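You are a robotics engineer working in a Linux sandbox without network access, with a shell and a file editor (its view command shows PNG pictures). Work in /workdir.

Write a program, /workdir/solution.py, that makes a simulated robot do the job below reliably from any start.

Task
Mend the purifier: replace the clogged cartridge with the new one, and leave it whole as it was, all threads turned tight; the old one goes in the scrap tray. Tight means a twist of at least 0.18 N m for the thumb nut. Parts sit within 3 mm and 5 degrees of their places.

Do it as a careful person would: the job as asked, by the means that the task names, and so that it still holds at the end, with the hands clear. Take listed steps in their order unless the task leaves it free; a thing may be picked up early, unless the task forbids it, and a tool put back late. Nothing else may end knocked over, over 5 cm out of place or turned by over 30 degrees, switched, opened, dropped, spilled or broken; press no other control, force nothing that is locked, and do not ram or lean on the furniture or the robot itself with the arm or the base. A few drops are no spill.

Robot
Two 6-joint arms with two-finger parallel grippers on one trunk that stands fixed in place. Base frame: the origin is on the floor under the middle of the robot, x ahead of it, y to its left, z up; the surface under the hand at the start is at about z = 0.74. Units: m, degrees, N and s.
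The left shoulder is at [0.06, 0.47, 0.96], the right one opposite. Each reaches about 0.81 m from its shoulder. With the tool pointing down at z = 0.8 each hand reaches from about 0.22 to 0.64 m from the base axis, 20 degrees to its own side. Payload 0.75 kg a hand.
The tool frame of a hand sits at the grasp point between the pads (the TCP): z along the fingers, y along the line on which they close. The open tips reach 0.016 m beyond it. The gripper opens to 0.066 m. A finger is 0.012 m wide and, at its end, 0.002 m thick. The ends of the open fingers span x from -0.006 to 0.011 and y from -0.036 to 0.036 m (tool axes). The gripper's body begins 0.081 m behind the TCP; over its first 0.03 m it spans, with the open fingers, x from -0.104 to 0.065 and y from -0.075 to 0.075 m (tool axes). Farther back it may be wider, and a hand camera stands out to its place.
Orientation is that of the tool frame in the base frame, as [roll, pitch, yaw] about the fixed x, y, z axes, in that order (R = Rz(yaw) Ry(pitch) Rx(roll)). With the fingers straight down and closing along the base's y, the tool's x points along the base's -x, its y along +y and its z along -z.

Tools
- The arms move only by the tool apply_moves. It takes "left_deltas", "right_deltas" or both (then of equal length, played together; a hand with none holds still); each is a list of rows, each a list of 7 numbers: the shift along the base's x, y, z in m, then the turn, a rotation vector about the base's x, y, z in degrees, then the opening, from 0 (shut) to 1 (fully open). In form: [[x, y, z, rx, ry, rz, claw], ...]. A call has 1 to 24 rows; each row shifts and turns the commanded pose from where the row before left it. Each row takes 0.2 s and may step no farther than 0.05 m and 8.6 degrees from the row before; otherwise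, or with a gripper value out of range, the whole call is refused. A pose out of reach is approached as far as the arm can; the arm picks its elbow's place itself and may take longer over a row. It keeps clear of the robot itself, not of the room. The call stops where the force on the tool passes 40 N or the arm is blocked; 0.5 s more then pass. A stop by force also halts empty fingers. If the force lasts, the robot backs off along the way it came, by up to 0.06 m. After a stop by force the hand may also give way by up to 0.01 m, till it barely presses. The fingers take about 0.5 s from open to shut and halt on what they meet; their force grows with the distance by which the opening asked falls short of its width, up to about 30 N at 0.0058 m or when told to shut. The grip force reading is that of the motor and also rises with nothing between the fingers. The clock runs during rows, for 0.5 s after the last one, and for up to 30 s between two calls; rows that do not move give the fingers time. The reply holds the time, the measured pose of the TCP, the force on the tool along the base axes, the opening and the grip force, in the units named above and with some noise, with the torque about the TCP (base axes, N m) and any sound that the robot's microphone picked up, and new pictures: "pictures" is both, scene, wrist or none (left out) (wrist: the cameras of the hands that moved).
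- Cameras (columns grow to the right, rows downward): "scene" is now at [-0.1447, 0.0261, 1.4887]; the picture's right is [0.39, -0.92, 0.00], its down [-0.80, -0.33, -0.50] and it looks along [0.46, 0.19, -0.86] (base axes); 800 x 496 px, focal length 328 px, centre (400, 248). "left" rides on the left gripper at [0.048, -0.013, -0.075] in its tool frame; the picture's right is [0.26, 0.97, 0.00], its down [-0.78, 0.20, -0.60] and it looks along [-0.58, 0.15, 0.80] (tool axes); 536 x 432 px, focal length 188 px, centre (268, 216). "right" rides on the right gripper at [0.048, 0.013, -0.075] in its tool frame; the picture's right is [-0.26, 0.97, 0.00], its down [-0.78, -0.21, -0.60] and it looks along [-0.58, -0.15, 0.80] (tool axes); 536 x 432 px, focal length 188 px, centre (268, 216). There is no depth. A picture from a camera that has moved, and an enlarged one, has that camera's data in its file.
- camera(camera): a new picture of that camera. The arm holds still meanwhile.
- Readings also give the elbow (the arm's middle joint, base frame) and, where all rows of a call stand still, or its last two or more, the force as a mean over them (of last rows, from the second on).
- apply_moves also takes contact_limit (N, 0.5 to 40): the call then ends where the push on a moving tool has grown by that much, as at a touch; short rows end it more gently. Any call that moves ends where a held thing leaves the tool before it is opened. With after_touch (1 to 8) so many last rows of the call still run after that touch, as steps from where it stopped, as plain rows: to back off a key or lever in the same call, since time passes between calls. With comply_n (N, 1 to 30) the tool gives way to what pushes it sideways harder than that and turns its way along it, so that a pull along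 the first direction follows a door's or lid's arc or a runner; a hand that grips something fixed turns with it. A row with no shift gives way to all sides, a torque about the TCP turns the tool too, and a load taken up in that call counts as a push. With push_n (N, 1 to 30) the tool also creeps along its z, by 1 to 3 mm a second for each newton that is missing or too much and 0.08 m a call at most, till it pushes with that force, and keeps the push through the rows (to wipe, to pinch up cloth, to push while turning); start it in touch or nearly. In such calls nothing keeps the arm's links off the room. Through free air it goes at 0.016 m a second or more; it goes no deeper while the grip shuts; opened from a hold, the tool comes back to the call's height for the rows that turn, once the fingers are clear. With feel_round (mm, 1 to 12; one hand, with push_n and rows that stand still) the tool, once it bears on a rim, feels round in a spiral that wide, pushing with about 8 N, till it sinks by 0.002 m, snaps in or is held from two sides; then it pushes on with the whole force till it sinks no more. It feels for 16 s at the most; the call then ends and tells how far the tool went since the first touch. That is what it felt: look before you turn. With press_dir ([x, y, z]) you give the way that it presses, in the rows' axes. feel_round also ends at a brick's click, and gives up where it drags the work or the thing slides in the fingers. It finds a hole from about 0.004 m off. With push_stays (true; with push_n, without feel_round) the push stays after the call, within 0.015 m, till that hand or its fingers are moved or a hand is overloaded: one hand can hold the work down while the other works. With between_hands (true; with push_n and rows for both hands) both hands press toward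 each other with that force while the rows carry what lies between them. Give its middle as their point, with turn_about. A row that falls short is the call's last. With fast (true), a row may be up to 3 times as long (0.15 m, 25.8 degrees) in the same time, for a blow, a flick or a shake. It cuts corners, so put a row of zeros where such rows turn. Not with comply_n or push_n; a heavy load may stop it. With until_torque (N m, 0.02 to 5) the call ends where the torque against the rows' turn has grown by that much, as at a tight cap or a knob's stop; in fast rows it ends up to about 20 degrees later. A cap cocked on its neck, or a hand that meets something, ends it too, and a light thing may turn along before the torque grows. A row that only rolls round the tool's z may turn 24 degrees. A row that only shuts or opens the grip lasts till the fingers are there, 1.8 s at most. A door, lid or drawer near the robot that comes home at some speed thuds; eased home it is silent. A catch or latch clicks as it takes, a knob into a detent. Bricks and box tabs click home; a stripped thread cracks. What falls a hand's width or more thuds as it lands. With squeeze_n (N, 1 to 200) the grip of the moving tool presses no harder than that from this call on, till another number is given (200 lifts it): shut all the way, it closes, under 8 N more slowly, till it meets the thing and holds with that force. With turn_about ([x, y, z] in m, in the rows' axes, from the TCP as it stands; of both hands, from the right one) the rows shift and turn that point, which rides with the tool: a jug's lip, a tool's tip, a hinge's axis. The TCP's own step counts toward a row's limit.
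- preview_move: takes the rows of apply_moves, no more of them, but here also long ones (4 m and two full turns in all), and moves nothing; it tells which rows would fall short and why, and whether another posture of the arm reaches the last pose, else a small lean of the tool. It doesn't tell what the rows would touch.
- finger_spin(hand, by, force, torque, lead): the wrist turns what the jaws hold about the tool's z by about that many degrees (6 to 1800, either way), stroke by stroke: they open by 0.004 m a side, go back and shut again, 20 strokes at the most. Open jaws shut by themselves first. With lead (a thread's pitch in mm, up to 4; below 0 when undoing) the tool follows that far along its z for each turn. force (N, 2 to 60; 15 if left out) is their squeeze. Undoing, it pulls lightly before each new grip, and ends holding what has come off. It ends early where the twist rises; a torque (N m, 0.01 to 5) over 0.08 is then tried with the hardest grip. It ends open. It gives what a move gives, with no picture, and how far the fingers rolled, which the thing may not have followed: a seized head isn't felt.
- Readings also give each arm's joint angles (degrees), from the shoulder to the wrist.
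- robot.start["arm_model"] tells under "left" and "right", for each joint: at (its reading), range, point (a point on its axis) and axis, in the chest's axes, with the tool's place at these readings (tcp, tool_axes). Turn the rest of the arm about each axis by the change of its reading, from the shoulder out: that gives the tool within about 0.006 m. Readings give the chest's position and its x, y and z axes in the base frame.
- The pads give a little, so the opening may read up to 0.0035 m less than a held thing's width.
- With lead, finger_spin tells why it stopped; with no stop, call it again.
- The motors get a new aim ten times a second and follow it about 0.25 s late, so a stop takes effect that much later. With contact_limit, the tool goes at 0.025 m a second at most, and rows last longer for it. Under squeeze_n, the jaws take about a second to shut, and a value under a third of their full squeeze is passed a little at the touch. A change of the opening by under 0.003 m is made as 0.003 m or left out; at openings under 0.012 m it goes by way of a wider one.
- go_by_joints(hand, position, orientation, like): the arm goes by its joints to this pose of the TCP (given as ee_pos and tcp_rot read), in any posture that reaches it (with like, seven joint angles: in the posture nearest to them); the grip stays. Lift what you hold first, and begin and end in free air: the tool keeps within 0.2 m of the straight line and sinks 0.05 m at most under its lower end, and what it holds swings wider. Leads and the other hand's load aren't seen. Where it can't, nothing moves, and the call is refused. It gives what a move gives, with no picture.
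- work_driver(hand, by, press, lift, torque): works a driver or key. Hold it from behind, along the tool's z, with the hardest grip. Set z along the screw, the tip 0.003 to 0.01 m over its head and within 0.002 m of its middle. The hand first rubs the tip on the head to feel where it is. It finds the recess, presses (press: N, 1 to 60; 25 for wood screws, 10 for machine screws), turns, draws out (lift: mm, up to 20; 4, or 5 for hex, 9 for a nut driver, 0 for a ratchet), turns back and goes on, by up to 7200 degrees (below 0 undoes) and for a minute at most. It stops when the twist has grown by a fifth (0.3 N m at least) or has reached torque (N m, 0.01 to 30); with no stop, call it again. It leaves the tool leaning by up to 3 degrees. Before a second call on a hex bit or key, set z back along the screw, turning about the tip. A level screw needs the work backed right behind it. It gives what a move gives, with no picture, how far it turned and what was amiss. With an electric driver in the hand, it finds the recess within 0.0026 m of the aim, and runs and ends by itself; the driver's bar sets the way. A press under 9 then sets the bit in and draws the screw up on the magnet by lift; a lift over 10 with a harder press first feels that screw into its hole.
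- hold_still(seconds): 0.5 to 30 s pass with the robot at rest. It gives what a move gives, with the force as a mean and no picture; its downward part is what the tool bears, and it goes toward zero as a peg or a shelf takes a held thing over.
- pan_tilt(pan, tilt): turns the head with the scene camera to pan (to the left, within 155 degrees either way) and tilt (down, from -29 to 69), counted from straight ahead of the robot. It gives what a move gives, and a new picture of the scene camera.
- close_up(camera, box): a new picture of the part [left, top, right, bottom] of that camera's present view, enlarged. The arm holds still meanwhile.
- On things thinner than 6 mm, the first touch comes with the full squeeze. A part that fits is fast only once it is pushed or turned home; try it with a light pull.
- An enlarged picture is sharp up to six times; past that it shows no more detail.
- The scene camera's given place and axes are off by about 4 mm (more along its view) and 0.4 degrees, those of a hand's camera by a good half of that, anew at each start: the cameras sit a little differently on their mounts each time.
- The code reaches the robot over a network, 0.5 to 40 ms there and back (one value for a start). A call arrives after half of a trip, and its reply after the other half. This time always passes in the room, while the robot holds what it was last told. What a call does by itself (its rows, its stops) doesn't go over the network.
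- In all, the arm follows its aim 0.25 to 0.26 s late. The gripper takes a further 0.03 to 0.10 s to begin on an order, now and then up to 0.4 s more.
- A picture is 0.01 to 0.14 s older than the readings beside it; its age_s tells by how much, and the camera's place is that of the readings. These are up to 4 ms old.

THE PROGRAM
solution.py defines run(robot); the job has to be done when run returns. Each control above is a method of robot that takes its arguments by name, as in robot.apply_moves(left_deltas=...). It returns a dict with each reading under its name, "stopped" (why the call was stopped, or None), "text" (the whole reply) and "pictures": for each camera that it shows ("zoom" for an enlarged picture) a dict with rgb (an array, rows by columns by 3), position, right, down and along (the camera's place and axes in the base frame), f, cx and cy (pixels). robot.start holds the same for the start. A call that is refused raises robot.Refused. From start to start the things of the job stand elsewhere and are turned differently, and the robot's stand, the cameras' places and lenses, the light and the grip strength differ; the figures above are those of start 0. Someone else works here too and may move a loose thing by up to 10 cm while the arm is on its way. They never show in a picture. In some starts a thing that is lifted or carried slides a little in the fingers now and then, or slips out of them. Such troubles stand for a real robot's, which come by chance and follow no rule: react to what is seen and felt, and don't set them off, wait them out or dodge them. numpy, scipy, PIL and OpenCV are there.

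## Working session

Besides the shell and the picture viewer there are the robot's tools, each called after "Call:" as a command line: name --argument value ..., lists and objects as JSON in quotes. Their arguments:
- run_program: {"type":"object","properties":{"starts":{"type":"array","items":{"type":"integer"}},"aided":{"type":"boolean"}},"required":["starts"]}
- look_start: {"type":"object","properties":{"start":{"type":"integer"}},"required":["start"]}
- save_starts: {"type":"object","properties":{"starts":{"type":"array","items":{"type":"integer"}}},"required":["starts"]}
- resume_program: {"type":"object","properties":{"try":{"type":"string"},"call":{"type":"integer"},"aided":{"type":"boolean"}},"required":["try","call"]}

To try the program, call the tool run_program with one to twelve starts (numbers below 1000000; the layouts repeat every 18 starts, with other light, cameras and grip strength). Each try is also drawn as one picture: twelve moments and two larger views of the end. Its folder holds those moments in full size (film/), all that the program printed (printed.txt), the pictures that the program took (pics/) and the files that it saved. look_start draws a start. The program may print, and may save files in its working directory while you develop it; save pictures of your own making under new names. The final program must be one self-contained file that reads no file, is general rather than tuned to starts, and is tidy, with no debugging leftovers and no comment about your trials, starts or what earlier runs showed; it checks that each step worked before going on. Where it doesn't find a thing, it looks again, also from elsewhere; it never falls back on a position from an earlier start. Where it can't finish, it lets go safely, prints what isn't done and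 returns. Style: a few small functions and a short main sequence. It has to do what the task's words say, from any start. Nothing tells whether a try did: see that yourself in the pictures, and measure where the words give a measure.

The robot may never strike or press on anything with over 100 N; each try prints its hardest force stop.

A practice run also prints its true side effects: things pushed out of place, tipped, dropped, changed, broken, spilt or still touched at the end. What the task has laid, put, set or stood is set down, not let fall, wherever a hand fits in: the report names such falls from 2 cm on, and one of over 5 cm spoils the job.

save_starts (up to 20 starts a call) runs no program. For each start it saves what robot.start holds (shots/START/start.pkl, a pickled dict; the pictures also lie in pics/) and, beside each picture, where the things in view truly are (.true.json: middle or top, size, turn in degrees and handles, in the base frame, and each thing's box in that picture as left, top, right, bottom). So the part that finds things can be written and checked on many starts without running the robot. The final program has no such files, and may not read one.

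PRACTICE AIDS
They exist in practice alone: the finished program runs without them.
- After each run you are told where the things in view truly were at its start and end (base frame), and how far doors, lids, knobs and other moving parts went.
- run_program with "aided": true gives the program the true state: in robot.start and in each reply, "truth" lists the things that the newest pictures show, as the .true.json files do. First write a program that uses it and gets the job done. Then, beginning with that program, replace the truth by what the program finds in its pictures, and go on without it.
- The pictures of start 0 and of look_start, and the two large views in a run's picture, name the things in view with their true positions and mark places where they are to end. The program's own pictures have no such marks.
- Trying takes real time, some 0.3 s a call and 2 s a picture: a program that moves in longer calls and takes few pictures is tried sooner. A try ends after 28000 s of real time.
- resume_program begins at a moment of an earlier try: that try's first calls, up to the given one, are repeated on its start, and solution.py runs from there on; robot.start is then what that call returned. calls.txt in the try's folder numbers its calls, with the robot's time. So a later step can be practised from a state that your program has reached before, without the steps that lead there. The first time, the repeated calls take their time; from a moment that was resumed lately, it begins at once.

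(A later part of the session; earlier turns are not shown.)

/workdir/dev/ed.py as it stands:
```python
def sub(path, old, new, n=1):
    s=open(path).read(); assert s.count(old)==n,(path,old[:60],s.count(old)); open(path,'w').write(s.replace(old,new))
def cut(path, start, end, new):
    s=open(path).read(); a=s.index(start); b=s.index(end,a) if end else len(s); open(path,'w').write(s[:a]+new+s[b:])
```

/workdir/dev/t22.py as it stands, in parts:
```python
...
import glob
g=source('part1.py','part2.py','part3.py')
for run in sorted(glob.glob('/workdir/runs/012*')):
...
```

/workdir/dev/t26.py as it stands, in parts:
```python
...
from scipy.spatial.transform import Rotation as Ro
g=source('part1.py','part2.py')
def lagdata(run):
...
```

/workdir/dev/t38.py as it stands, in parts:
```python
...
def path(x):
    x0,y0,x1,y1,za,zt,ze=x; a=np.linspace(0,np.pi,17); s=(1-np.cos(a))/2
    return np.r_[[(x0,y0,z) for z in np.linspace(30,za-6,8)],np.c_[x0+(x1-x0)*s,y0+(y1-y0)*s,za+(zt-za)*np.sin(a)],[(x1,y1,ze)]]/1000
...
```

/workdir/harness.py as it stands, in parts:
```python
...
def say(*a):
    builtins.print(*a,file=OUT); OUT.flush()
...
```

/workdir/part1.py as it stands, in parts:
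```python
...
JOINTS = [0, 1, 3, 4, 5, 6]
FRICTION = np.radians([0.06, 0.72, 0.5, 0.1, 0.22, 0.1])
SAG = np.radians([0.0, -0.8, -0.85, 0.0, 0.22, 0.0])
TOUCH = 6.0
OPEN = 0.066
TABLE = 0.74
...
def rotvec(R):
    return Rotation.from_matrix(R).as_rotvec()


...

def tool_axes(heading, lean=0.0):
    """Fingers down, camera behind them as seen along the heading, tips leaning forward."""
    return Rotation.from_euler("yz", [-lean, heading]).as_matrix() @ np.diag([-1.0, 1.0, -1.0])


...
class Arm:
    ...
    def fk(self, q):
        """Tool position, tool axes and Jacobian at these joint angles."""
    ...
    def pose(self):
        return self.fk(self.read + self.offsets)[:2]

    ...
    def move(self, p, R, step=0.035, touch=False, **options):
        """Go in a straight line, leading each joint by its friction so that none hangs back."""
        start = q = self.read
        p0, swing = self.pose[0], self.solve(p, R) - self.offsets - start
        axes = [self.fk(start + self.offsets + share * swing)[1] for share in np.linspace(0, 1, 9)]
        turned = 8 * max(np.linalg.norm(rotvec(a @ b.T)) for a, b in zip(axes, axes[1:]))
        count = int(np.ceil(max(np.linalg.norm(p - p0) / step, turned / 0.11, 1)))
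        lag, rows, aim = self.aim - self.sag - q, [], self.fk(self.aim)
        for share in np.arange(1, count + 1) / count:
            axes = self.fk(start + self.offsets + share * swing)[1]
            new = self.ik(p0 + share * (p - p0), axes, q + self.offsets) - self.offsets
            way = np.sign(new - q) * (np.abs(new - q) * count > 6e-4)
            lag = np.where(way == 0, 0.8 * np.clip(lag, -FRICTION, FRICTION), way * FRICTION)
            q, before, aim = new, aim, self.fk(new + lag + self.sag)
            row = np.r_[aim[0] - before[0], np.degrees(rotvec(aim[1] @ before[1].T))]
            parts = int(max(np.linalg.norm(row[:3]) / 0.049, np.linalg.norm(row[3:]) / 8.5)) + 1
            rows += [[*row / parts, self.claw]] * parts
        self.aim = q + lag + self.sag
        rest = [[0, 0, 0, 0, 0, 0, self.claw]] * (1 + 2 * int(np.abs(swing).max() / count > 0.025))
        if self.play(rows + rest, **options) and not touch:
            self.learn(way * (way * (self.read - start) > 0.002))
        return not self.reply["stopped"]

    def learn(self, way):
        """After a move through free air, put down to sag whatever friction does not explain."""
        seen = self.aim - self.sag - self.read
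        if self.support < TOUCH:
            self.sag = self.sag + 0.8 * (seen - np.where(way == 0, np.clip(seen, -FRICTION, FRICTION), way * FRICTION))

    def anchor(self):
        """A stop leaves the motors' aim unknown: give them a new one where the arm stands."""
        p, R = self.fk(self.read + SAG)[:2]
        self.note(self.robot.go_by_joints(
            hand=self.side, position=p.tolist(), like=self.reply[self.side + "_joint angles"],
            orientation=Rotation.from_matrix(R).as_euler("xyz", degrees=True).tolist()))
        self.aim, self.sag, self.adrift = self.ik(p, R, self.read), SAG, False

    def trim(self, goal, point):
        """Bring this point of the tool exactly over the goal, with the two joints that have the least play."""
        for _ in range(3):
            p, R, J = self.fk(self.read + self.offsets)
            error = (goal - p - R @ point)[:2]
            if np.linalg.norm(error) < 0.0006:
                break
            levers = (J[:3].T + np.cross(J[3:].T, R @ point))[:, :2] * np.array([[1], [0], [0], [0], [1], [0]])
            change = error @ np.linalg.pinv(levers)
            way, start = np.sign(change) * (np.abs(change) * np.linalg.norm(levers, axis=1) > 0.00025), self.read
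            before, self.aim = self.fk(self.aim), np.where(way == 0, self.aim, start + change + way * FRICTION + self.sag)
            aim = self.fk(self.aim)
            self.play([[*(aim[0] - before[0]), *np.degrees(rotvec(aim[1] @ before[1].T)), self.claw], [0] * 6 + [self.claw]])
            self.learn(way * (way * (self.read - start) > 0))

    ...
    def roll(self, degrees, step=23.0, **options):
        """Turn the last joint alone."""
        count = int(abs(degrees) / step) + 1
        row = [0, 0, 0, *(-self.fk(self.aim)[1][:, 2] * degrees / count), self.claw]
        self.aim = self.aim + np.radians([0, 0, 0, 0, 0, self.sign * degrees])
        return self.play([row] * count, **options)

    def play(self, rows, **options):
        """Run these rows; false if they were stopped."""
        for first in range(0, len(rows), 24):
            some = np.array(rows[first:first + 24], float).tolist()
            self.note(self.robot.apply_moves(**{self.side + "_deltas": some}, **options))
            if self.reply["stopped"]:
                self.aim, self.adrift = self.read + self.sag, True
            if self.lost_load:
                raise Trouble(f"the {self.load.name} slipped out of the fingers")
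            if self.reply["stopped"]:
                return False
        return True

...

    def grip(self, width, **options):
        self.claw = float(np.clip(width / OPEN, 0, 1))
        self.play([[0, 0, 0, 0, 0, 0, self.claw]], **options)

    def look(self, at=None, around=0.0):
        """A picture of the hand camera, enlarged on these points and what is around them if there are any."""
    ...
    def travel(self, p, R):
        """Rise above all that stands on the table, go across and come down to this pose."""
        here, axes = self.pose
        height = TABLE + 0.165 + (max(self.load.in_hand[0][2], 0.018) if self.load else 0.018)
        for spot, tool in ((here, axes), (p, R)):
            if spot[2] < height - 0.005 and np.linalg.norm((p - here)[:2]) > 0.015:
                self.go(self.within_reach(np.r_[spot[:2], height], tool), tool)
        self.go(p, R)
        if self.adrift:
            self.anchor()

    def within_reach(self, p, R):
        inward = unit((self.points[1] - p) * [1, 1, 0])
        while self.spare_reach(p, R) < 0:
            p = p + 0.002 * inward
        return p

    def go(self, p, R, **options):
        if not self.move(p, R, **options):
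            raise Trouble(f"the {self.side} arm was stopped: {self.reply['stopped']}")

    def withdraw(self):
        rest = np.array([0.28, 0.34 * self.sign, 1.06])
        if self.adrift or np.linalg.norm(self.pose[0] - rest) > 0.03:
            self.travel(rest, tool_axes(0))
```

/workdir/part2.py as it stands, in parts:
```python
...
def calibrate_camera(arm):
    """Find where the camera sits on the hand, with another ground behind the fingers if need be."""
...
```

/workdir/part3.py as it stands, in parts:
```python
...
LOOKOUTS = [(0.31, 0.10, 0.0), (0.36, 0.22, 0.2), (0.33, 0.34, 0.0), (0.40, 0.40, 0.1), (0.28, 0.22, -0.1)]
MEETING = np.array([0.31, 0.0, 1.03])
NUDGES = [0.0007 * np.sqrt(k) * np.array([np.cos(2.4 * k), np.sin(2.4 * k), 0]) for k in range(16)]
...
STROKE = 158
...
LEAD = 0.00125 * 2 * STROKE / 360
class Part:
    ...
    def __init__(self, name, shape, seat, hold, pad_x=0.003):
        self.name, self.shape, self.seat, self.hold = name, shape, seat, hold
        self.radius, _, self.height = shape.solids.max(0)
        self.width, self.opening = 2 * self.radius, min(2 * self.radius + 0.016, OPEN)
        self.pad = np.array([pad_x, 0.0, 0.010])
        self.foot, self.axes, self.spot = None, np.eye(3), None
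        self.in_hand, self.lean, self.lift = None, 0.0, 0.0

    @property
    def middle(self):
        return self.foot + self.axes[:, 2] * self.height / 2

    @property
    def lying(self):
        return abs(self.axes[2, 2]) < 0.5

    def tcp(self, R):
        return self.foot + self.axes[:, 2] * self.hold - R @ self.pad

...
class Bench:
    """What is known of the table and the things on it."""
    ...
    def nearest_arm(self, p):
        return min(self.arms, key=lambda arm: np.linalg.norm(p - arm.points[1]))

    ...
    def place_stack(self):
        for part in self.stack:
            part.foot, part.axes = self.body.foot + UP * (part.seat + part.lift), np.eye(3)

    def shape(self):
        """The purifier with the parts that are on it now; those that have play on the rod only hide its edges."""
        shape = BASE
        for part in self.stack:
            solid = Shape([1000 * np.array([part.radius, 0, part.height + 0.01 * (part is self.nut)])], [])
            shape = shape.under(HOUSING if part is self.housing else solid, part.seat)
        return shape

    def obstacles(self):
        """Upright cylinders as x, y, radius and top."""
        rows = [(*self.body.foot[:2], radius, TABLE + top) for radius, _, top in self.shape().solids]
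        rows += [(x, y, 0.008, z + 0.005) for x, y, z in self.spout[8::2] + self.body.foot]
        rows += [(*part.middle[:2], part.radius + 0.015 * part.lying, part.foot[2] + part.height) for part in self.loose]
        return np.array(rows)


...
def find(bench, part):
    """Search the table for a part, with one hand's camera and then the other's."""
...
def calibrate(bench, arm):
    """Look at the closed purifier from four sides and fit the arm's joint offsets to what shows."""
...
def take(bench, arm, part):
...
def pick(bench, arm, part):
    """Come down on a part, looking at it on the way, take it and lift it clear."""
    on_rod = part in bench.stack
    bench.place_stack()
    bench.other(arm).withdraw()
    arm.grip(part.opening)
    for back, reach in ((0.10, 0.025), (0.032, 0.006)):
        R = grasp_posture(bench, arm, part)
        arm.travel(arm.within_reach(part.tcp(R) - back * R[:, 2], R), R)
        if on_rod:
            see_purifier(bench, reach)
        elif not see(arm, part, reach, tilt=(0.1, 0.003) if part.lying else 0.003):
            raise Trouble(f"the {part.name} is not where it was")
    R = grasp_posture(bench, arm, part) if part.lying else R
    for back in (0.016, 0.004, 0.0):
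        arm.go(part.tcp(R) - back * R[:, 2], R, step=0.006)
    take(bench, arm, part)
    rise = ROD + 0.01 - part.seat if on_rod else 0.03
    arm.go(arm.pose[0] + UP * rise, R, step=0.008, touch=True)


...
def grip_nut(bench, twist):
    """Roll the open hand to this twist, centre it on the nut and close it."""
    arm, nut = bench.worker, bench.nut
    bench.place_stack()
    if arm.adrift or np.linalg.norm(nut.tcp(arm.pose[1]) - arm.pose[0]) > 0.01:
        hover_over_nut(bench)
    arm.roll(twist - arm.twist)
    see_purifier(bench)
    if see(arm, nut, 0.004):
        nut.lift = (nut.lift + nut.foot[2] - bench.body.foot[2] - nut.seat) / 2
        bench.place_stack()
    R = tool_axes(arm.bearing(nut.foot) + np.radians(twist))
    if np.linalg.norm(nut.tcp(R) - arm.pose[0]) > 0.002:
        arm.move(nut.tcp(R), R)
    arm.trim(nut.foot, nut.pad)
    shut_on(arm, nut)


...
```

```bash
cd /workdir && cp part1.py part1_v4.py && cp part2.py part2_v4.py && cp part3.py part3_v4.py && python - <<'EOF'
import sys; sys.path.insert(0,'dev')
from ed import *
sub('part1.py','FRICTION = np.radians([0.06, 0.72, 0.5, 0.1, 0.22, 0.1])','FRICTION = np.radians([0.05, 0.74, 0.28, 0.02, 0.11, 0.1])')
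sub('part1.py','SAG = np.radians([0.0, -0.8, -0.85, 0.0, 0.22, 0.0])','SAG = np.radians([0.0, -1.0, -0.45, 0.0, -0.05, 0.0])')
sub('part1.py','''        if self.support < TOUCH:
            self.sag = self.sag + 0.8 * (seen''','''        if self.support < TOUCH and not self.adrift:
            self.sag = self.sag + 0.5 * (seen''')
sub('part1.py','"""A stop leaves the motors\' aim unknown: give them a new one where the arm stands."""','"""The motors\' aim wanders, and a stop loses it: give them a new one where the arm stands."""')
cut('part1.py','    def trim(','    @property\n    def twist','''    def trim(self, goal, point, level=False):
        """Bring this point of the tool over the goal, or also to its level, with the joints that have the least play."""
        for _ in range(3 + level):
            p, R, J = self.fk(self.read + self.offsets)
            error = goal - p - R @ point
            rising = level and abs(error[2]) > 0.0012
            if np.linalg.norm(error[:2]) < 0.0006 and not rising:
                break
            levers = (J[:3].T + np.cross(J[3:].T, R @ point)) * np.outer([1, 0, rising, 0, 1, 0], [1, 1, rising])
            change, start = error @ np.linalg.pinv(levers), self.read
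            way = np.sign(change) * (np.abs(change) * np.linalg.norm(levers, axis=1) > 0.00025)
            before = self.fk(self.aim)
            self.aim = np.where(way == 0, self.aim, start + change + way * FRICTION + self.sag)
            self.play([[*shift(before, self.fk(self.aim)), self.claw], [0] * 6 + [self.claw]])
            self.learn(way * (way * (self.read - start) > 0))

''')
sub('part1.py','''            row = np.r_[aim[0] - before[0], np.degrees(rotvec(aim[1] @ before[1].T))]
''','''            row = shift(before, aim)
''')
sub('part1.py','''def tool_axes(''','''def shift(before, after):
    """The row that takes one pose to another."""
    return np.r_[after[0] - before[0], np.degrees(rotvec(after[1] @ before[1].T))]


def tool_axes(''')
sub('part1.py','''            if self.reply["stopped"]:
                self.aim, self.adrift''','''            if self.reply["stopped"] or "out of reach" in self.reply["text"]:
                self.aim, self.adrift''')
sub('part1.py','''    def grip(self, width, **options):
        self.claw = float(np.clip(width / OPEN, 0, 1))
        self.play([[0, 0, 0, 0, 0, 0, self.claw]], **options)''','''    def grip(self, width):
        self.claw = float(np.clip(width / OPEN, 0, 1))
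        self.play([[0, 0, 0, 0, 0, 0, self.claw]], squeeze_n=200)''')
cut('part1.py','        for spot, tool in ((here, axes), (p, R)):','        self.go(p, R)\n        if self.adrift','''        if np.linalg.norm((p - here)[:2]) > 0.015:
            if here[2] < height - 0.005:
                self.go(self.within_reach(np.r_[here[:2], height], axes), axes)
            self.anchor()
            if p[2] < height - 0.005:
                self.go(self.within_reach(np.r_[p[:2], height], R), R)
''')
sub('part3.py','''        rows = [(*self.body.foot[:2], radius, TABLE + top) for radius, _, top in self.shape().solids]
''','''        rows = [TRUNK] + [(*self.body.foot[:2], radius, TABLE + top) for radius, _, top in self.shape().solids]
''')
sub('part3.py','''MEETING = ''','''TRUNK = (0.0, 0.0, 0.185, 0.87)
MEETING = ''')
sub('part3.py','''    for back in (0.016, 0.004, 0.0):
        arm.go(part.tcp(R) - back * R[:, 2], R, step=0.006)
    take(''','''    for back in (0.016, 0.004, 0.0):
        arm.go(part.tcp(R) - back * R[:, 2], R, step=0.006)
    arm.trim(part.tcp(R), np.zeros(3), level=True)
    take(''')
sub('part3.py','''    if np.linalg.norm(nut.tcp(R) - arm.pose[0]) > 0.002:
        arm.move(nut.tcp(R), R)
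    arm.trim(nut.foot, nut.pad)
''','''    if np.linalg.norm(nut.tcp(R) - arm.pose[0]) + 0.15 * np.hypot(*arm.pose[1][:2, 2]) > 0.005:
        arm.move(nut.tcp(R), R)
    arm.trim(nut.tcp(R), np.zeros(3), level=True)
''')
EOF
cat > dev/exp_nut.py <<'EOF'


def _exp(robot):
    bench = Bench(robot)
    for arm in sorted(bench.arms, key=lambda arm: -arm.sign * arm.pose[0][1]):
        arm.withdraw()
    for arm in bench.arms:
        calibrate_camera(arm)
    find(bench, bench.body)
    arm = bench.worker = bench.nearest_arm(bench.body.foot)
    bench.body.foot = calibrate(bench, arm)[0]
    nut = bench.nut
    bench.place_stack()
    def state():
        t = [t for t in robot.truth if t['name'] == 'purifier base']; n = [t for t in robot.truth if t['name'] == 'thumb nut']
        return np.r_[np.r_[np.array(t[0]['centre'][:2]) * 1000, t[0]['yaw']] if t else np.zeros(3), n[0]['centre'][2] * 1000, n[0]['yaw']]
    def stroke(tag, sign, squeeze, firm=0):
        grip_nut(bench, -sign * STROKE)
        b0 = state(); w = arm.width
        if firm:
            for k in range(4): arm.roll(10); say('BREAK', arm.torque)
        arm.roll(sign * STROKE - arm.twist, step=23, squeeze_n=squeeze)
        nut.lift += sign * LEAD; w2 = arm.width; gf = arm.reply[arm.side + '_grasp_force']
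        arm.grip(nut.opening)
        arm.look()
        say('STROKE', json.dumps([tag, sign, (state() - b0).round().tolist(), w, w2, gf, state()[3]]))
    stroke('first', 1, 8, 1)
    stroke('first', 1, 8)
    stroke('first', 1, 8)
    for pad in (0.0, 0.002):
        nut.pad = np.array([pad, 0, 0.010])
        for squeeze in (4, 7, 11):
            for k in range(4):
                stroke(f'p{pad * 1000:.0f}s{squeeze}', 1 if state()[3] < 882.5 else -1, squeeze)
_run = _exp
EOF
cat part1.py part2.py part3.py harness.py dev/exp_nut.py > solution.py; python -c "import ast;ast.parse(open('solution.py').read())"
```

```text
(no output)
```

Call:
run_program --starts '[134,121,124,109,119,127]' --aided true

```text
start 134: the program ran to its end; ended at 315 s after 324 calls; force stops 0; side effects: none; picture: runs/017_start134/film.png
truly, at the start (base frame, m): purifier base middle [0.424, 0.094, 0.811], turned -24.0 degrees; carbon block middle [0.417, 0.097, 0.849], turned -24.0 degrees; clear housing middle [0.417, 0.097, 0.812], turned -24.0 degrees; housing lid middle [0.417, 0.097, 0.864], turned -24.0 degrees; new cartridge middle [0.403, 0.359, 0.759], turned 173.0 degrees; thumb nut middle [0.417, 0.097, 0.879], turned -24.0 degrees; clogged cartridge middle [0.417, 0.097, 0.8], turned -24.0 degrees; filter scrap top [0.339, -0.302, 0.744], turned -83.0 degrees; parts board middle [0.373, 0.253, 0.752], turned -90.0 degrees; leaflet middle [0.545, -0.222, 0.873], turned -88.0 degrees; scrap tray middle [0.339, -0.302, 0.755], turned -83.0 degrees
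truly, at the end (base frame, m): purifier base middle [0.383, 0.105, 0.811], turned -53.0 degrees; centring ring middle [0.378, 0.111, 0.766], turned -53.0 degrees; carbon block middle [0.379, 0.111, 0.849], turned -52.0 degrees; clear housing middle [0.378, 0.112, 0.812], turned -51.0 degrees; housing lid middle [0.378, 0.111, 0.864], turned -51.0 degrees; new cartridge middle [0.403, 0.359, 0.759], turned 173.0 degrees; thumb nut middle [0.378, 0.111, 0.883], turned 125.0 degrees; clogged cartridge middle [0.378, 0.111, 0.8], turned -53.0 degrees; filter scrap top [0.339, -0.302, 0.744], turned -83.0 degrees; parts board middle [0.373, 0.253, 0.752], turned -90.0 degrees; scrap tray middle [0.339, -0.302, 0.755], turned -83.0 degrees; leaflet middle [0.545, -0.222, 0.873], turned -88.0 degrees; blue towel middle [0.789, 0.182, 0.77], its own corners [[0.863, 0.287, 0.754], [0.781, 0.2, 0.741], [0.786, 0.036, 0.741], [0.717, 0.216, 0.741]], 15% lying open

start 121: the program ran to its end; ended at 335 s after 348 calls; force stops 0; side effects: none; picture: runs/017_start121/film.png
truly, at the start (base frame, m): purifier base middle [0.316, 0.005, 0.811], turned -58.0 degrees; centring ring middle [0.312, 0.011, 0.766], turned -58.0 degrees; centring ring middle [0.312, 0.011, 0.834], turned -58.0 degrees; carbon block middle [0.312, 0.011, 0.849], turned -58.0 degrees; clear housing middle [0.312, 0.011, 0.812], turned -58.0 degrees; housing lid middle [0.312, 0.011, 0.864], turned -58.0 degrees; new cartridge middle [0.393, 0.24, 0.78], turned 104.0 degrees; thumb nut middle [0.312, 0.011, 0.879], turned -58.0 degrees; clogged cartridge middle [0.312, 0.011, 0.8], turned -58.0 degrees; filter scrap top [0.408, -0.315, 0.744], turned -84.0 degrees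; leaflet middle [0.587, -0.181, 0.873], turned -91.0 degrees; scrap tray middle [0.408, -0.315, 0.755], turned -84.0 degrees; parts board middle [0.421, 0.227, 0.752], turned -97.0 degrees
truly, at the end (base frame, m): purifier base middle [0.315, 0.004, 0.811], turned -57.0 degrees; centring ring middle [0.311, 0.011, 0.766], turned -58.0 degrees; clear housing middle [0.31, 0.01, 0.812], turned -56.0 degrees; housing lid middle [0.311, 0.01, 0.864], turned -41.0 degrees; new cartridge middle [0.393, 0.24, 0.78], turned 104.0 degrees; thumb nut middle [0.311, 0.01, 0.883], turned 171.0 degrees; clogged cartridge middle [0.311, 0.011, 0.8], turned -58.0 degrees; filter scrap top [0.408, -0.315, 0.744], turned -84.0 degrees; parts board middle [0.421, 0.227, 0.752], turned -97.0 degrees; leaflet middle [0.587, -0.181, 0.873], turned -91.0 degrees; scrap tray middle [0.408, -0.315, 0.755], turned -84.0 degrees

start 124: the program ran to its end; ended at 337 s after 333 calls; force stops 0; side effects: none; picture: runs/017_start124/film.png
truly, at the start (base frame, m): purifier base middle [0.355, 0.131, 0.811], turned -43.0 degrees; centring ring middle [0.349, 0.136, 0.766], turned -43.0 degrees; centring ring middle [0.349, 0.136, 0.834], turned -43.0 degrees; carbon block middle [0.349, 0.136, 0.849], turned -43.0 degrees; clear housing middle [0.349, 0.136, 0.812], turned -43.0 degrees; housing lid middle [0.349, 0.136, 0.864], turned -43.0 degrees; new cartridge middle [0.393, 0.423, 0.76], turned 4.0 degrees; thumb nut middle [0.349, 0.136, 0.879], turned -43.0 degrees; clogged cartridge middle [0.349, 0.136, 0.8], turned -43.0 degrees; filter scrap top [0.347, -0.172, 0.744], turned -62.0 degrees; scrap tray middle [0.347, -0.172, 0.755], turned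 -62.0 degrees; parts board middle [0.417, 0.319, 0.752], turned -90.0 degrees; leaflet middle [0.623, -0.151, 0.873], turned -89.0 degrees
truly, at the end (base frame, m): purifier base middle [0.335, 0.141, 0.811], turned -61.0 degrees; centring ring middle [0.332, 0.148, 0.766], turned -61.0 degrees; centring ring middle [0.332, 0.147, 0.834], turned -61.0 degrees; carbon block middle [0.332, 0.147, 0.849], turned -61.0 degrees; clear housing middle [0.332, 0.147, 0.812], turned -61.0 degrees; housing lid middle [0.332, 0.147, 0.864], turned -60.0 degrees; new cartridge middle [0.393, 0.423, 0.76], turned 4.0 degrees; thumb nut middle [0.332, 0.148, 0.883], turned -180.0 degrees; clogged cartridge middle [0.332, 0.148, 0.8], turned -61.0 degrees; filter scrap top [0.347, -0.172, 0.744], turned -62.0 degrees; parts board middle [0.417, 0.319, 0.752], turned -90.0 degrees; scrap tray middle [0.347, -0.172, 0.755], turned -62.0 degrees; leaflet middle [0.623, -0.151, 0.873], turned -89.0 degrees

start 109: the program ran to its end; ended at 322 s after 336 calls; force stops 0; side effects: none; picture: runs/017_start109/film.png
truly, at the start (base frame, m): purifier base middle [0.352, 0.033, 0.811], turned -126.0 degrees; centring ring middle [0.356, 0.039, 0.766], turned -126.0 degrees; centring ring middle [0.356, 0.039, 0.834], turned -126.0 degrees; carbon block middle [0.356, 0.039, 0.849], turned -126.0 degrees; clear housing middle [0.356, 0.039, 0.812], turned -126.0 degrees; housing lid middle [0.356, 0.039, 0.864], turned -126.0 degrees; new cartridge middle [0.416, 0.297, 0.759], turned 4.0 degrees; thumb nut middle [0.356, 0.039, 0.879], turned -126.0 degrees; clogged cartridge middle [0.356, 0.039, 0.8], turned -126.0 degrees; filter scrap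 top [0.379, -0.326, 0.744], turned -71.0 degrees; scrap tray middle [0.379, -0.326, 0.755], turned -71.0 degrees; leaflet middle [0.623, -0.235, 0.873], turned -94.0 degrees; parts board middle [0.407, 0.195, 0.752], turned -91.0 degrees
truly, at the end (base frame, m): purifier base middle [0.329, 0.037, 0.811], turned -148.0 degrees; centring ring middle [0.335, 0.041, 0.766], turned -149.0 degrees; centring ring middle [0.335, 0.041, 0.834], turned -148.0 degrees; carbon block middle [0.335, 0.041, 0.849], turned -148.0 degrees; clear housing middle [0.336, 0.042, 0.812], turned -148.0 degrees; housing lid middle [0.336, 0.041, 0.864], turned -148.0 degrees; new cartridge middle [0.416, 0.297, 0.759], turned 4.0 degrees; thumb nut middle [0.335, 0.041, 0.883], turned 81.0 degrees; clogged cartridge middle [0.335, 0.041, 0.8], turned -149.0 degrees; filter scrap top [0.379, -0.326, 0.744], turned -71.0 degrees; parts board middle [0.407, 0.195, 0.752], turned -91.0 degrees; scrap tray middle [0.379, -0.326, 0.755], turned -71.0 degrees; leaflet middle [0.623, -0.235, 0.873], turned -94.0 degrees

start 119: the program ran to its end; ended at 357 s after 362 calls; force stops 0; side effects: none; picture: runs/017_start119/film.png
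truly, at the start (base frame, m): purifier base middle [0.354, 0.022, 0.811], turned -75.0 degrees; carbon block middle [0.352, 0.029, 0.849], turned -75.0 degrees; clear housing middle [0.352, 0.029, 0.812], turned -75.0 degrees; housing lid middle [0.352, 0.029, 0.864], turned -75.0 degrees; new cartridge middle [0.4, 0.278, 0.78], turned -64.0 degrees; thumb nut middle [0.352, 0.029, 0.879], turned -75.0 degrees; clogged cartridge middle [0.352, 0.029, 0.8], turned -75.0 degrees; filter scrap top [0.341, -0.286, 0.744], turned -102.0 degrees; leaflet middle [0.552, -0.209, 0.873], turned -91.0 degrees; parts board middle [0.372, 0.25, 0.752], turned -98.0 degrees; scrap tray middle [0.341, -0.286, 0.755], turned -102.0 degrees
truly, at the end (base frame, m): purifier base middle [0.351, 0.015, 0.811], turned -68.0 degrees; centring ring middle [0.349, 0.023, 0.766], turned -72.0 degrees; centring ring middle [0.348, 0.022, 0.834], turned -69.0 degrees; carbon block middle [0.348, 0.022, 0.849], turned -69.0 degrees; clear housing middle [0.349, 0.023, 0.812], turned -68.0 degrees; housing lid middle [0.348, 0.022, 0.864], turned -67.0 degrees; new cartridge middle [0.4, 0.278, 0.78], turned -64.0 degrees; thumb nut middle [0.348, 0.022, 0.882], turned 12.0 degrees; clogged cartridge middle [0.349, 0.023, 0.8], turned -72.0 degrees; filter scrap top [0.341, -0.286, 0.744], turned -102.0 degrees; parts board middle [0.372, 0.25, 0.752], turned -98.0 degrees; leaflet middle [0.552, -0.209, 0.873], turned -91.0 degrees; scrap tray middle [0.341, -0.286, 0.755], turned -102.0 degrees

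start 127: the program ran to its end; ended at 302 s after 313 calls; force stops 0; side effects: none; picture: runs/017_start127/film.png
truly, at the start (base frame, m): purifier base middle [0.352, 0.033, 0.811], turned -126.0 degrees; centring ring middle [0.356, 0.039, 0.766], turned -126.0 degrees; centring ring middle [0.356, 0.039, 0.834], turned -126.0 degrees; carbon block middle [0.356, 0.039, 0.849], turned -126.0 degrees; clear housing middle [0.356, 0.039, 0.812], turned -126.0 degrees; housing lid middle [0.356, 0.039, 0.864], turned -126.0 degrees; new cartridge middle [0.416, 0.297, 0.759], turned 4.0 degrees; thumb nut middle [0.356, 0.039, 0.879], turned -126.0 degrees; clogged cartridge middle [0.356, 0.039, 0.8], turned -126.0 degrees; filter scrap top [0.379, -0.326, 0.744], turned -71.0 degrees; parts board middle [0.407, 0.195, 0.752], turned -91.0 degrees; scrap tray middle [0.379, -0.326, 0.755], turned -71.0 degrees; leaflet middle [0.623, -0.235, 0.873], turned -94.0 degrees
truly, at the end (base frame, m): purifier base middle [0.35, 0.033, 0.811], turned -127.0 degrees; centring ring middle [0.355, 0.039, 0.766], turned -127.0 degrees; centring ring middle [0.355, 0.039, 0.834], turned -127.0 degrees; carbon block middle [0.356, 0.039, 0.849], turned -127.0 degrees; clear housing middle [0.356, 0.039, 0.812], turned -127.0 degrees; housing lid middle [0.355, 0.038, 0.864], turned -127.0 degrees; new cartridge middle [0.416, 0.297, 0.759], turned 4.0 degrees; thumb nut middle [0.355, 0.039, 0.882], turned -82.0 degrees; clogged cartridge middle [0.355, 0.039, 0.8], turned -127.0 degrees; filter scrap top [0.379, -0.326, 0.744], turned -71.0 degrees; parts board middle [0.407, 0.195, 0.752], turned -91.0 degrees; scrap tray middle [0.379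, -0.326, 0.755], turned -71.0 degrees; leaflet middle [0.623, -0.235, 0.873], turned -94.0 degrees
```

```bash
cd /workdir && ls && ls runs | tail -20 && cat dev/exp_nut.py
```

```text
dev
harness.py
mont.py
out.txt
part1.py
part1_v3.py
part1_v4.py
part2.py
part2_v3.py
part2_v4.py
part3.py
part3_v3.py
part3_v4.py
pics
runs
shots
solution.py
start0
tail.py
014_start135
014_start137
015_start109
015_start115
015_start119
015_start121
015_start124
015_start127
015_start134
015_start137
016_start119
016_start120
016_start125
016_start134
017_start109
017_start119
017_start121
017_start124
017_start127
017_start134


def _exp(robot):
    bench = Bench(robot)
    for arm in sorted(bench.arms, key=lambda arm: -arm.sign * arm.pose[0][1]):
        arm.withdraw()
    for arm in bench.arms:
        calibrate_camera(arm)
    find(bench, bench.body)
    arm = bench.worker = bench.nearest_arm(bench.body.foot)
    bench.body.foot = calibrate(bench, arm)[0]
    nut = bench.nut
    bench.place_stack()
    def state():
        t = [t for t in robot.truth if t['name'] == 'purifier base']; n = [t for t in robot.truth if t['name'] == 'thumb nut']
        return np.r_[np.r_[np.array(t[0]['centre'][:2]) * 1000, t[0]['yaw']] if t else np.zeros(3), n[0]['centre'][2] * 1000, n[0]['yaw']]
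    def stroke(tag, sign, squeeze, firm=0):
        grip_nut(bench, -sign * STROKE)
        b0 = state(); w = arm.width
        if firm:
            for k in range(4): arm.roll(10); say('BREAK', arm.torque)
        arm.roll(sign * STROKE - arm.twist, step=23, squeeze_n=squeeze)
        nut.lift += sign * LEAD; w2 = arm.width; gf = arm.reply[arm.side + '_grasp_force']
        arm.grip(nut.opening)
        arm.look()
        say('STROKE', json.dumps([tag, sign, (state() - b0).round().tolist(), w, w2, gf, state()[3]]))
    stroke('first', 1, 8, 1)
    stroke('first', 1, 8)
    stroke('first', 1, 8)
    for pad in (0.0, 0.002):
        nut.pad = np.array([pad, 0, 0.010])
        for squeeze in (4, 7, 11):
            for k in range(4):
                stroke(f'p{pad * 1000:.0f}s{squeeze}', 1 if state()[3] < 882.5 else -1, squeeze)
_run = _exp
```

```bash
cd /workdir && cat part1.py
```

```text
"""Replace the clogged cartridge of a water purifier, guided by the hand cameras."""
import copy
import itertools
from functools import partial

import cv2
import numpy as np
from scipy import ndimage
from scipy.optimize import least_squares
from scipy.spatial import ConvexHull
from scipy.spatial.transform import Rotation

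UP = np.array([0.0, 0.0, 1.0])
JOINTS = [0, 1, 3, 4, 5, 6]
FRICTION = np.radians([0.05, 0.74, 0.28, 0.02, 0.11, 0.1])
SAG = np.radians([0.0, -1.0, -0.45, 0.0, -0.05, 0.0])
TOUCH = 6.0
OPEN = 0.066
TABLE = 0.74
ROD = 0.142


class Trouble(Exception):
    """A step did not work."""


def unit(v):
    return v / np.linalg.norm(v, axis=-1, keepdims=True)


def best(options):
    """The option with the highest first entry."""
    return max(options, key=lambda option: option[0])


def turn(rotvec):
    return Rotation.from_rotvec(rotvec).as_matrix()


def rotvec(R):
    return Rotation.from_matrix(R).as_rotvec()


def align(a, b):
    """The least turn that brings direction a onto direction b."""
    normal = np.cross(a, b)
    return turn(unit(normal + 1e-12) * np.arctan2(np.linalg.norm(normal), a @ b))


def shift(before, after):
    """The row that takes one pose to another."""
    return np.r_[after[0] - before[0], np.degrees(rotvec(after[1] @ before[1].T))]


def tool_axes(heading, lean=0.0):
    """Fingers down, camera behind them as seen along the heading, tips leaning forward."""
    return Rotation.from_euler("yz", [-lean, heading]).as_matrix() @ np.diag([-1.0, 1.0, -1.0])


def camera_axes(picture):
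    return turn(rotvec(np.stack([picture["right"], picture["down"], picture["along"]], 1)))


class Arm:
    """One arm, moved in true coordinates: its readings plus calibrated joint offsets."""

    def __init__(self, robot, side):
        self.robot, self.side = robot, side
        self.sign = 1 if side == "left" else -1
        model, chest = robot.start["arm_model"][side], np.array(robot.start["chest position"])
        self.axes = unit(np.array(model["axis"])[JOINTS])
        self.points = np.array(model["point"])[JOINTS] + chest
        self.home = np.radians(model["at"])[JOINTS]
        self.limits = np.radians(model["range"])[JOINTS]
        self.home_pose = np.array(model["tcp"]) + chest, turn(rotvec(np.array(model["tool_axes"]).T))
        self.points[5], self.axes[5] = self.home_pose[0], -self.sign * self.home_pose[1][:, 2]
        self.offsets, self.claw, self.load = np.zeros(6), 1.0, None
        self.note(robot.start)
        self.aim, self.sag, self.adrift = self.read + SAG, SAG, True
        p, R = self.fk(self.read)[:2]
        picture = robot.start["pictures"][side]
        self.given_eye, self.eye_axes = (picture["position"] - p) @ R, R.T @ camera_axes(picture)
        self.eye = self.given_eye

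    def fk(self, q):
        """Tool position, tool axes and Jacobian at these joint angles."""
        R, t, axes, points = np.eye(3), np.zeros(3), [], []
        for axis, point, r in zip(self.axes, self.points, turn(self.axes * (q - self.home)[:, None])):
            axes.append(R @ axis)
            points.append(R @ point + t)
            R, t = R @ r, t + R @ (point - r @ point)
        p = R @ self.home_pose[0] + t
        return p, R @ self.home_pose[1], np.r_[np.cross(axes, p - np.array(points)).T, np.transpose(axes)]

    def ik(self, p, R, q):
        for _ in range(40):
            here, axes, J = self.fk(q)
            step = np.linalg.solve(J.T @ J + 2e-5 * np.eye(6), J.T @ np.r_[p - here, rotvec(R @ axes.T)])
            q = q + step / max(1.0, np.abs(step).max() / 0.3)
            q[2] = max(q[2], np.radians(6))
            if np.abs(step).max() < 1e-5:
                break
        return q

    def note(self, reply):
        self.reply, self.width = reply, reply[self.side + "_width"]
        self.support, self.torque = reply[self.side + "_wrist_force"][2], reply[self.side + "_moment"][2]
        R = Rotation.from_euler("xyz", reply[self.side + "_tcp_rot"], degrees=True).as_matrix()
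        self.read = self.ik(np.array(reply[self.side + "_ee_pos"]), R,
                            np.radians(reply[self.side + "_joint angles"])[JOINTS])

    @property
    def pose(self):
        return self.fk(self.read + self.offsets)[:2]

    def bearing(self, p):
        out = p - self.points[1]
        return np.arctan2(out[1], out[0])

    def spare_reach(self, p, R):
        """How much farther the wrist could go before the elbow is too straight to steer well."""
        return 0.59 - np.linalg.norm(p - 0.2 * R[..., 2] - self.points[1], axis=-1)

    def solve(self, p, R):
        """Joint angles for this pose, with the wrist unflipped and its roll in range."""
        q = np.array([-self.sign * self.bearing(p - 0.2 * R[:, 2]), 0.3, 1.4, 1.6 * (R[2, 2] > -0.5), 1.4, 0.0])
        axes = self.fk(q)[1]
        q[5] = -self.sign * np.arctan2(R[:, 0] @ axes[:, 1], R[:, 0] @ axes[:, 0])
        q = self.ik(p, R, q)
        q[5] = (q[5] + np.pi) % (2 * np.pi) - np.pi
        return q

    def move(self, p, R, step=0.035, touch=False, **options):
        """Go in a straight line, leading each joint by its friction so that none hangs back."""
        start = q = self.read
        p0, swing = self.pose[0], self.solve(p, R) - self.offsets - start
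        axes = [self.fk(start + self.offsets + share * swing)[1] for share in np.linspace(0, 1, 9)]
        turned = 8 * max(np.linalg.norm(rotvec(a @ b.T)) for a, b in zip(axes, axes[1:]))
        count = int(np.ceil(max(np.linalg.norm(p - p0) / step, turned / 0.11, 1)))
        lag, rows, aim = self.aim - self.sag - q, [], self.fk(self.aim)
        for share in np.arange(1, count + 1) / count:
            axes = self.fk(start + self.offsets + share * swing)[1]
            new = self.ik(p0 + share * (p - p0), axes, q + self.offsets) - self.offsets
            way = np.sign(new - q) * (np.abs(new - q) * count > 6e-4)
            lag = np.where(way == 0, 0.8 * np.clip(lag, -FRICTION, FRICTION), way * FRICTION)
            q, before, aim = new, aim, self.fk(new + lag + self.sag)
            row = shift(before, aim)
            parts = int(max(np.linalg.norm(row[:3]) / 0.049, np.linalg.norm(row[3:]) / 8.5)) + 1
            rows += [[*row / parts, self.claw]] * parts
        self.aim = q + lag + self.sag
        rest = [[0, 0, 0, 0, 0, 0, self.claw]] * (1 + 2 * int(np.abs(swing).max() / count > 0.025))
        if self.play(rows + rest, **options) and not touch:
            self.learn(way * (way * (self.read - start) > 0.002))
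        return not self.reply["stopped"]

    def learn(self, way):
        """After a move through free air, put down to sag whatever friction does not explain."""
        seen = self.aim - self.sag - self.read
        if self.support < TOUCH and not self.adrift:
            self.sag = self.sag + 0.5 * (seen - np.where(way == 0, np.clip(seen, -FRICTION, FRICTION), way * FRICTION))

    def anchor(self):
        """The motors' aim wanders, and a stop loses it: give them a new one where the arm stands."""
        p, R = self.fk(self.read + SAG)[:2]
        self.note(self.robot.go_by_joints(
            hand=self.side, position=p.tolist(), like=self.reply[self.side + "_joint angles"],
            orientation=Rotation.from_matrix(R).as_euler("xyz", degrees=True).tolist()))
        self.aim, self.sag, self.adrift = self.ik(p, R, self.read), SAG, False

    def trim(self, goal, point, level=False):
        """Bring this point of the tool over the goal, or also to its level, with the joints that have the least play."""
        for _ in range(3 + level):
            p, R, J = self.fk(self.read + self.offsets)
            error = goal - p - R @ point
            rising = level and abs(error[2]) > 0.0012
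            if np.linalg.norm(error[:2]) < 0.0006 and not rising:
                break
            levers = (J[:3].T + np.cross(J[3:].T, R @ point)) * np.outer([1, 0, rising, 0, 1, 0], [1, 1, rising])
            change, start = error @ np.linalg.pinv(levers), self.read
            way = np.sign(change) * (np.abs(change) * np.linalg.norm(levers, axis=1) > 0.00025)
            before = self.fk(self.aim)
            self.aim = np.where(way == 0, self.aim, start + change + way * FRICTION + self.sag)
            self.play([[*shift(before, self.fk(self.aim)), self.claw], [0] * 6 + [self.claw]])
            self.learn(way * (way * (self.read - start) > 0))

    @property
    def twist(self):
        """The wrist's roll in degrees, anticlockwise as seen from behind the hand."""
        return self.sign * np.degrees(self.read[5])

    def roll(self, degrees, step=23.0, **options):
        """Turn the last joint alone."""
        count = int(abs(degrees) / step) + 1
        row = [0, 0, 0, *(-self.fk(self.aim)[1][:, 2] * degrees / count), self.claw]
        self.aim = self.aim + np.radians([0, 0, 0, 0, 0, self.sign * degrees])
        return self.play([row] * count, **options)

    def play(self, rows, **options):
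        """Run these rows; false if they were stopped."""
        for first in range(0, len(rows), 24):
            some = np.array(rows[first:first + 24], float).tolist()
            self.note(self.robot.apply_moves(**{self.side + "_deltas": some}, **options))
            if self.reply["stopped"] or "out of reach" in self.reply["text"]:
                self.aim, self.adrift = self.read + self.sag, True
            if self.lost_load:
                raise Trouble(f"the {self.load.name} slipped out of the fingers")
            if self.reply["stopped"]:
                return False
        return True

    @property
    def lost_load(self):
        return self.load is not None and self.width < self.load.width - 0.006

    def grip(self, width):
        self.claw = float(np.clip(width / OPEN, 0, 1))
        self.play([[0, 0, 0, 0, 0, 0, self.claw]], squeeze_n=200)

    def look(self, at=None, around=0.0):
        """A picture of the hand camera, enlarged on these points and what is around them if there are any."""
        if at is None:
            return View(self, self.robot.camera(camera=self.side)["pictures"][self.side])
        whole = self.robot.start["pictures"][self.side]
        p, R = self.pose
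        seen = (np.atleast_2d(at) - p - R @ self.eye) @ R @ self.eye_axes
        scale = whole["f"] / np.maximum(seen[:, 2:], 0.02)
        uv = seen[:, :2] * scale + [whole["cx"], whole["cy"]]
        low, high = (uv - around * scale).min(0), (uv + around * scale).max(0)
        size = np.array(whole["rgb"].shape[1::-1])
        half = size / 2 * np.clip(1.25 * ((high - low) / size).max(), 0.25, 0.8)
        middle = np.clip((low + high) / 2, half, size - half)
        box = np.r_[middle - half, middle + half].round().astype(int).tolist()
        return View(self, self.robot.close_up(camera=self.side, box=box)["pictures"]["zoom"])

    def travel(self, p, R):
        """Rise above all that stands on the table, go across and come down to this pose."""
        here, axes = self.pose
        height = TABLE + 0.165 + (max(self.load.in_hand[0][2], 0.018) if self.load else 0.018)
        if np.linalg.norm((p - here)[:2]) > 0.015:
            if here[2] < height - 0.005:
                self.go(self.within_reach(np.r_[here[:2], height], axes), axes)
            self.anchor()
            if p[2] < height - 0.005:
                self.go(self.within_reach(np.r_[p[:2], height], R), R)
        self.go(p, R)
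        if self.adrift:
            self.anchor()

    def within_reach(self, p, R):
        inward = unit((self.points[1] - p) * [1, 1, 0])
        while self.spare_reach(p, R) < 0:
            p = p + 0.002 * inward
        return p

    def go(self, p, R, **options):
        if not self.move(p, R, **options):
            raise Trouble(f"the {self.side} arm was stopped: {self.reply['stopped']}")

    def withdraw(self):
        rest = np.array([0.28, 0.34 * self.sign, 1.06])
        if self.adrift or np.linalg.norm(self.pose[0] - rest) > 0.03:
            self.travel(rest, tool_axes(0))
```

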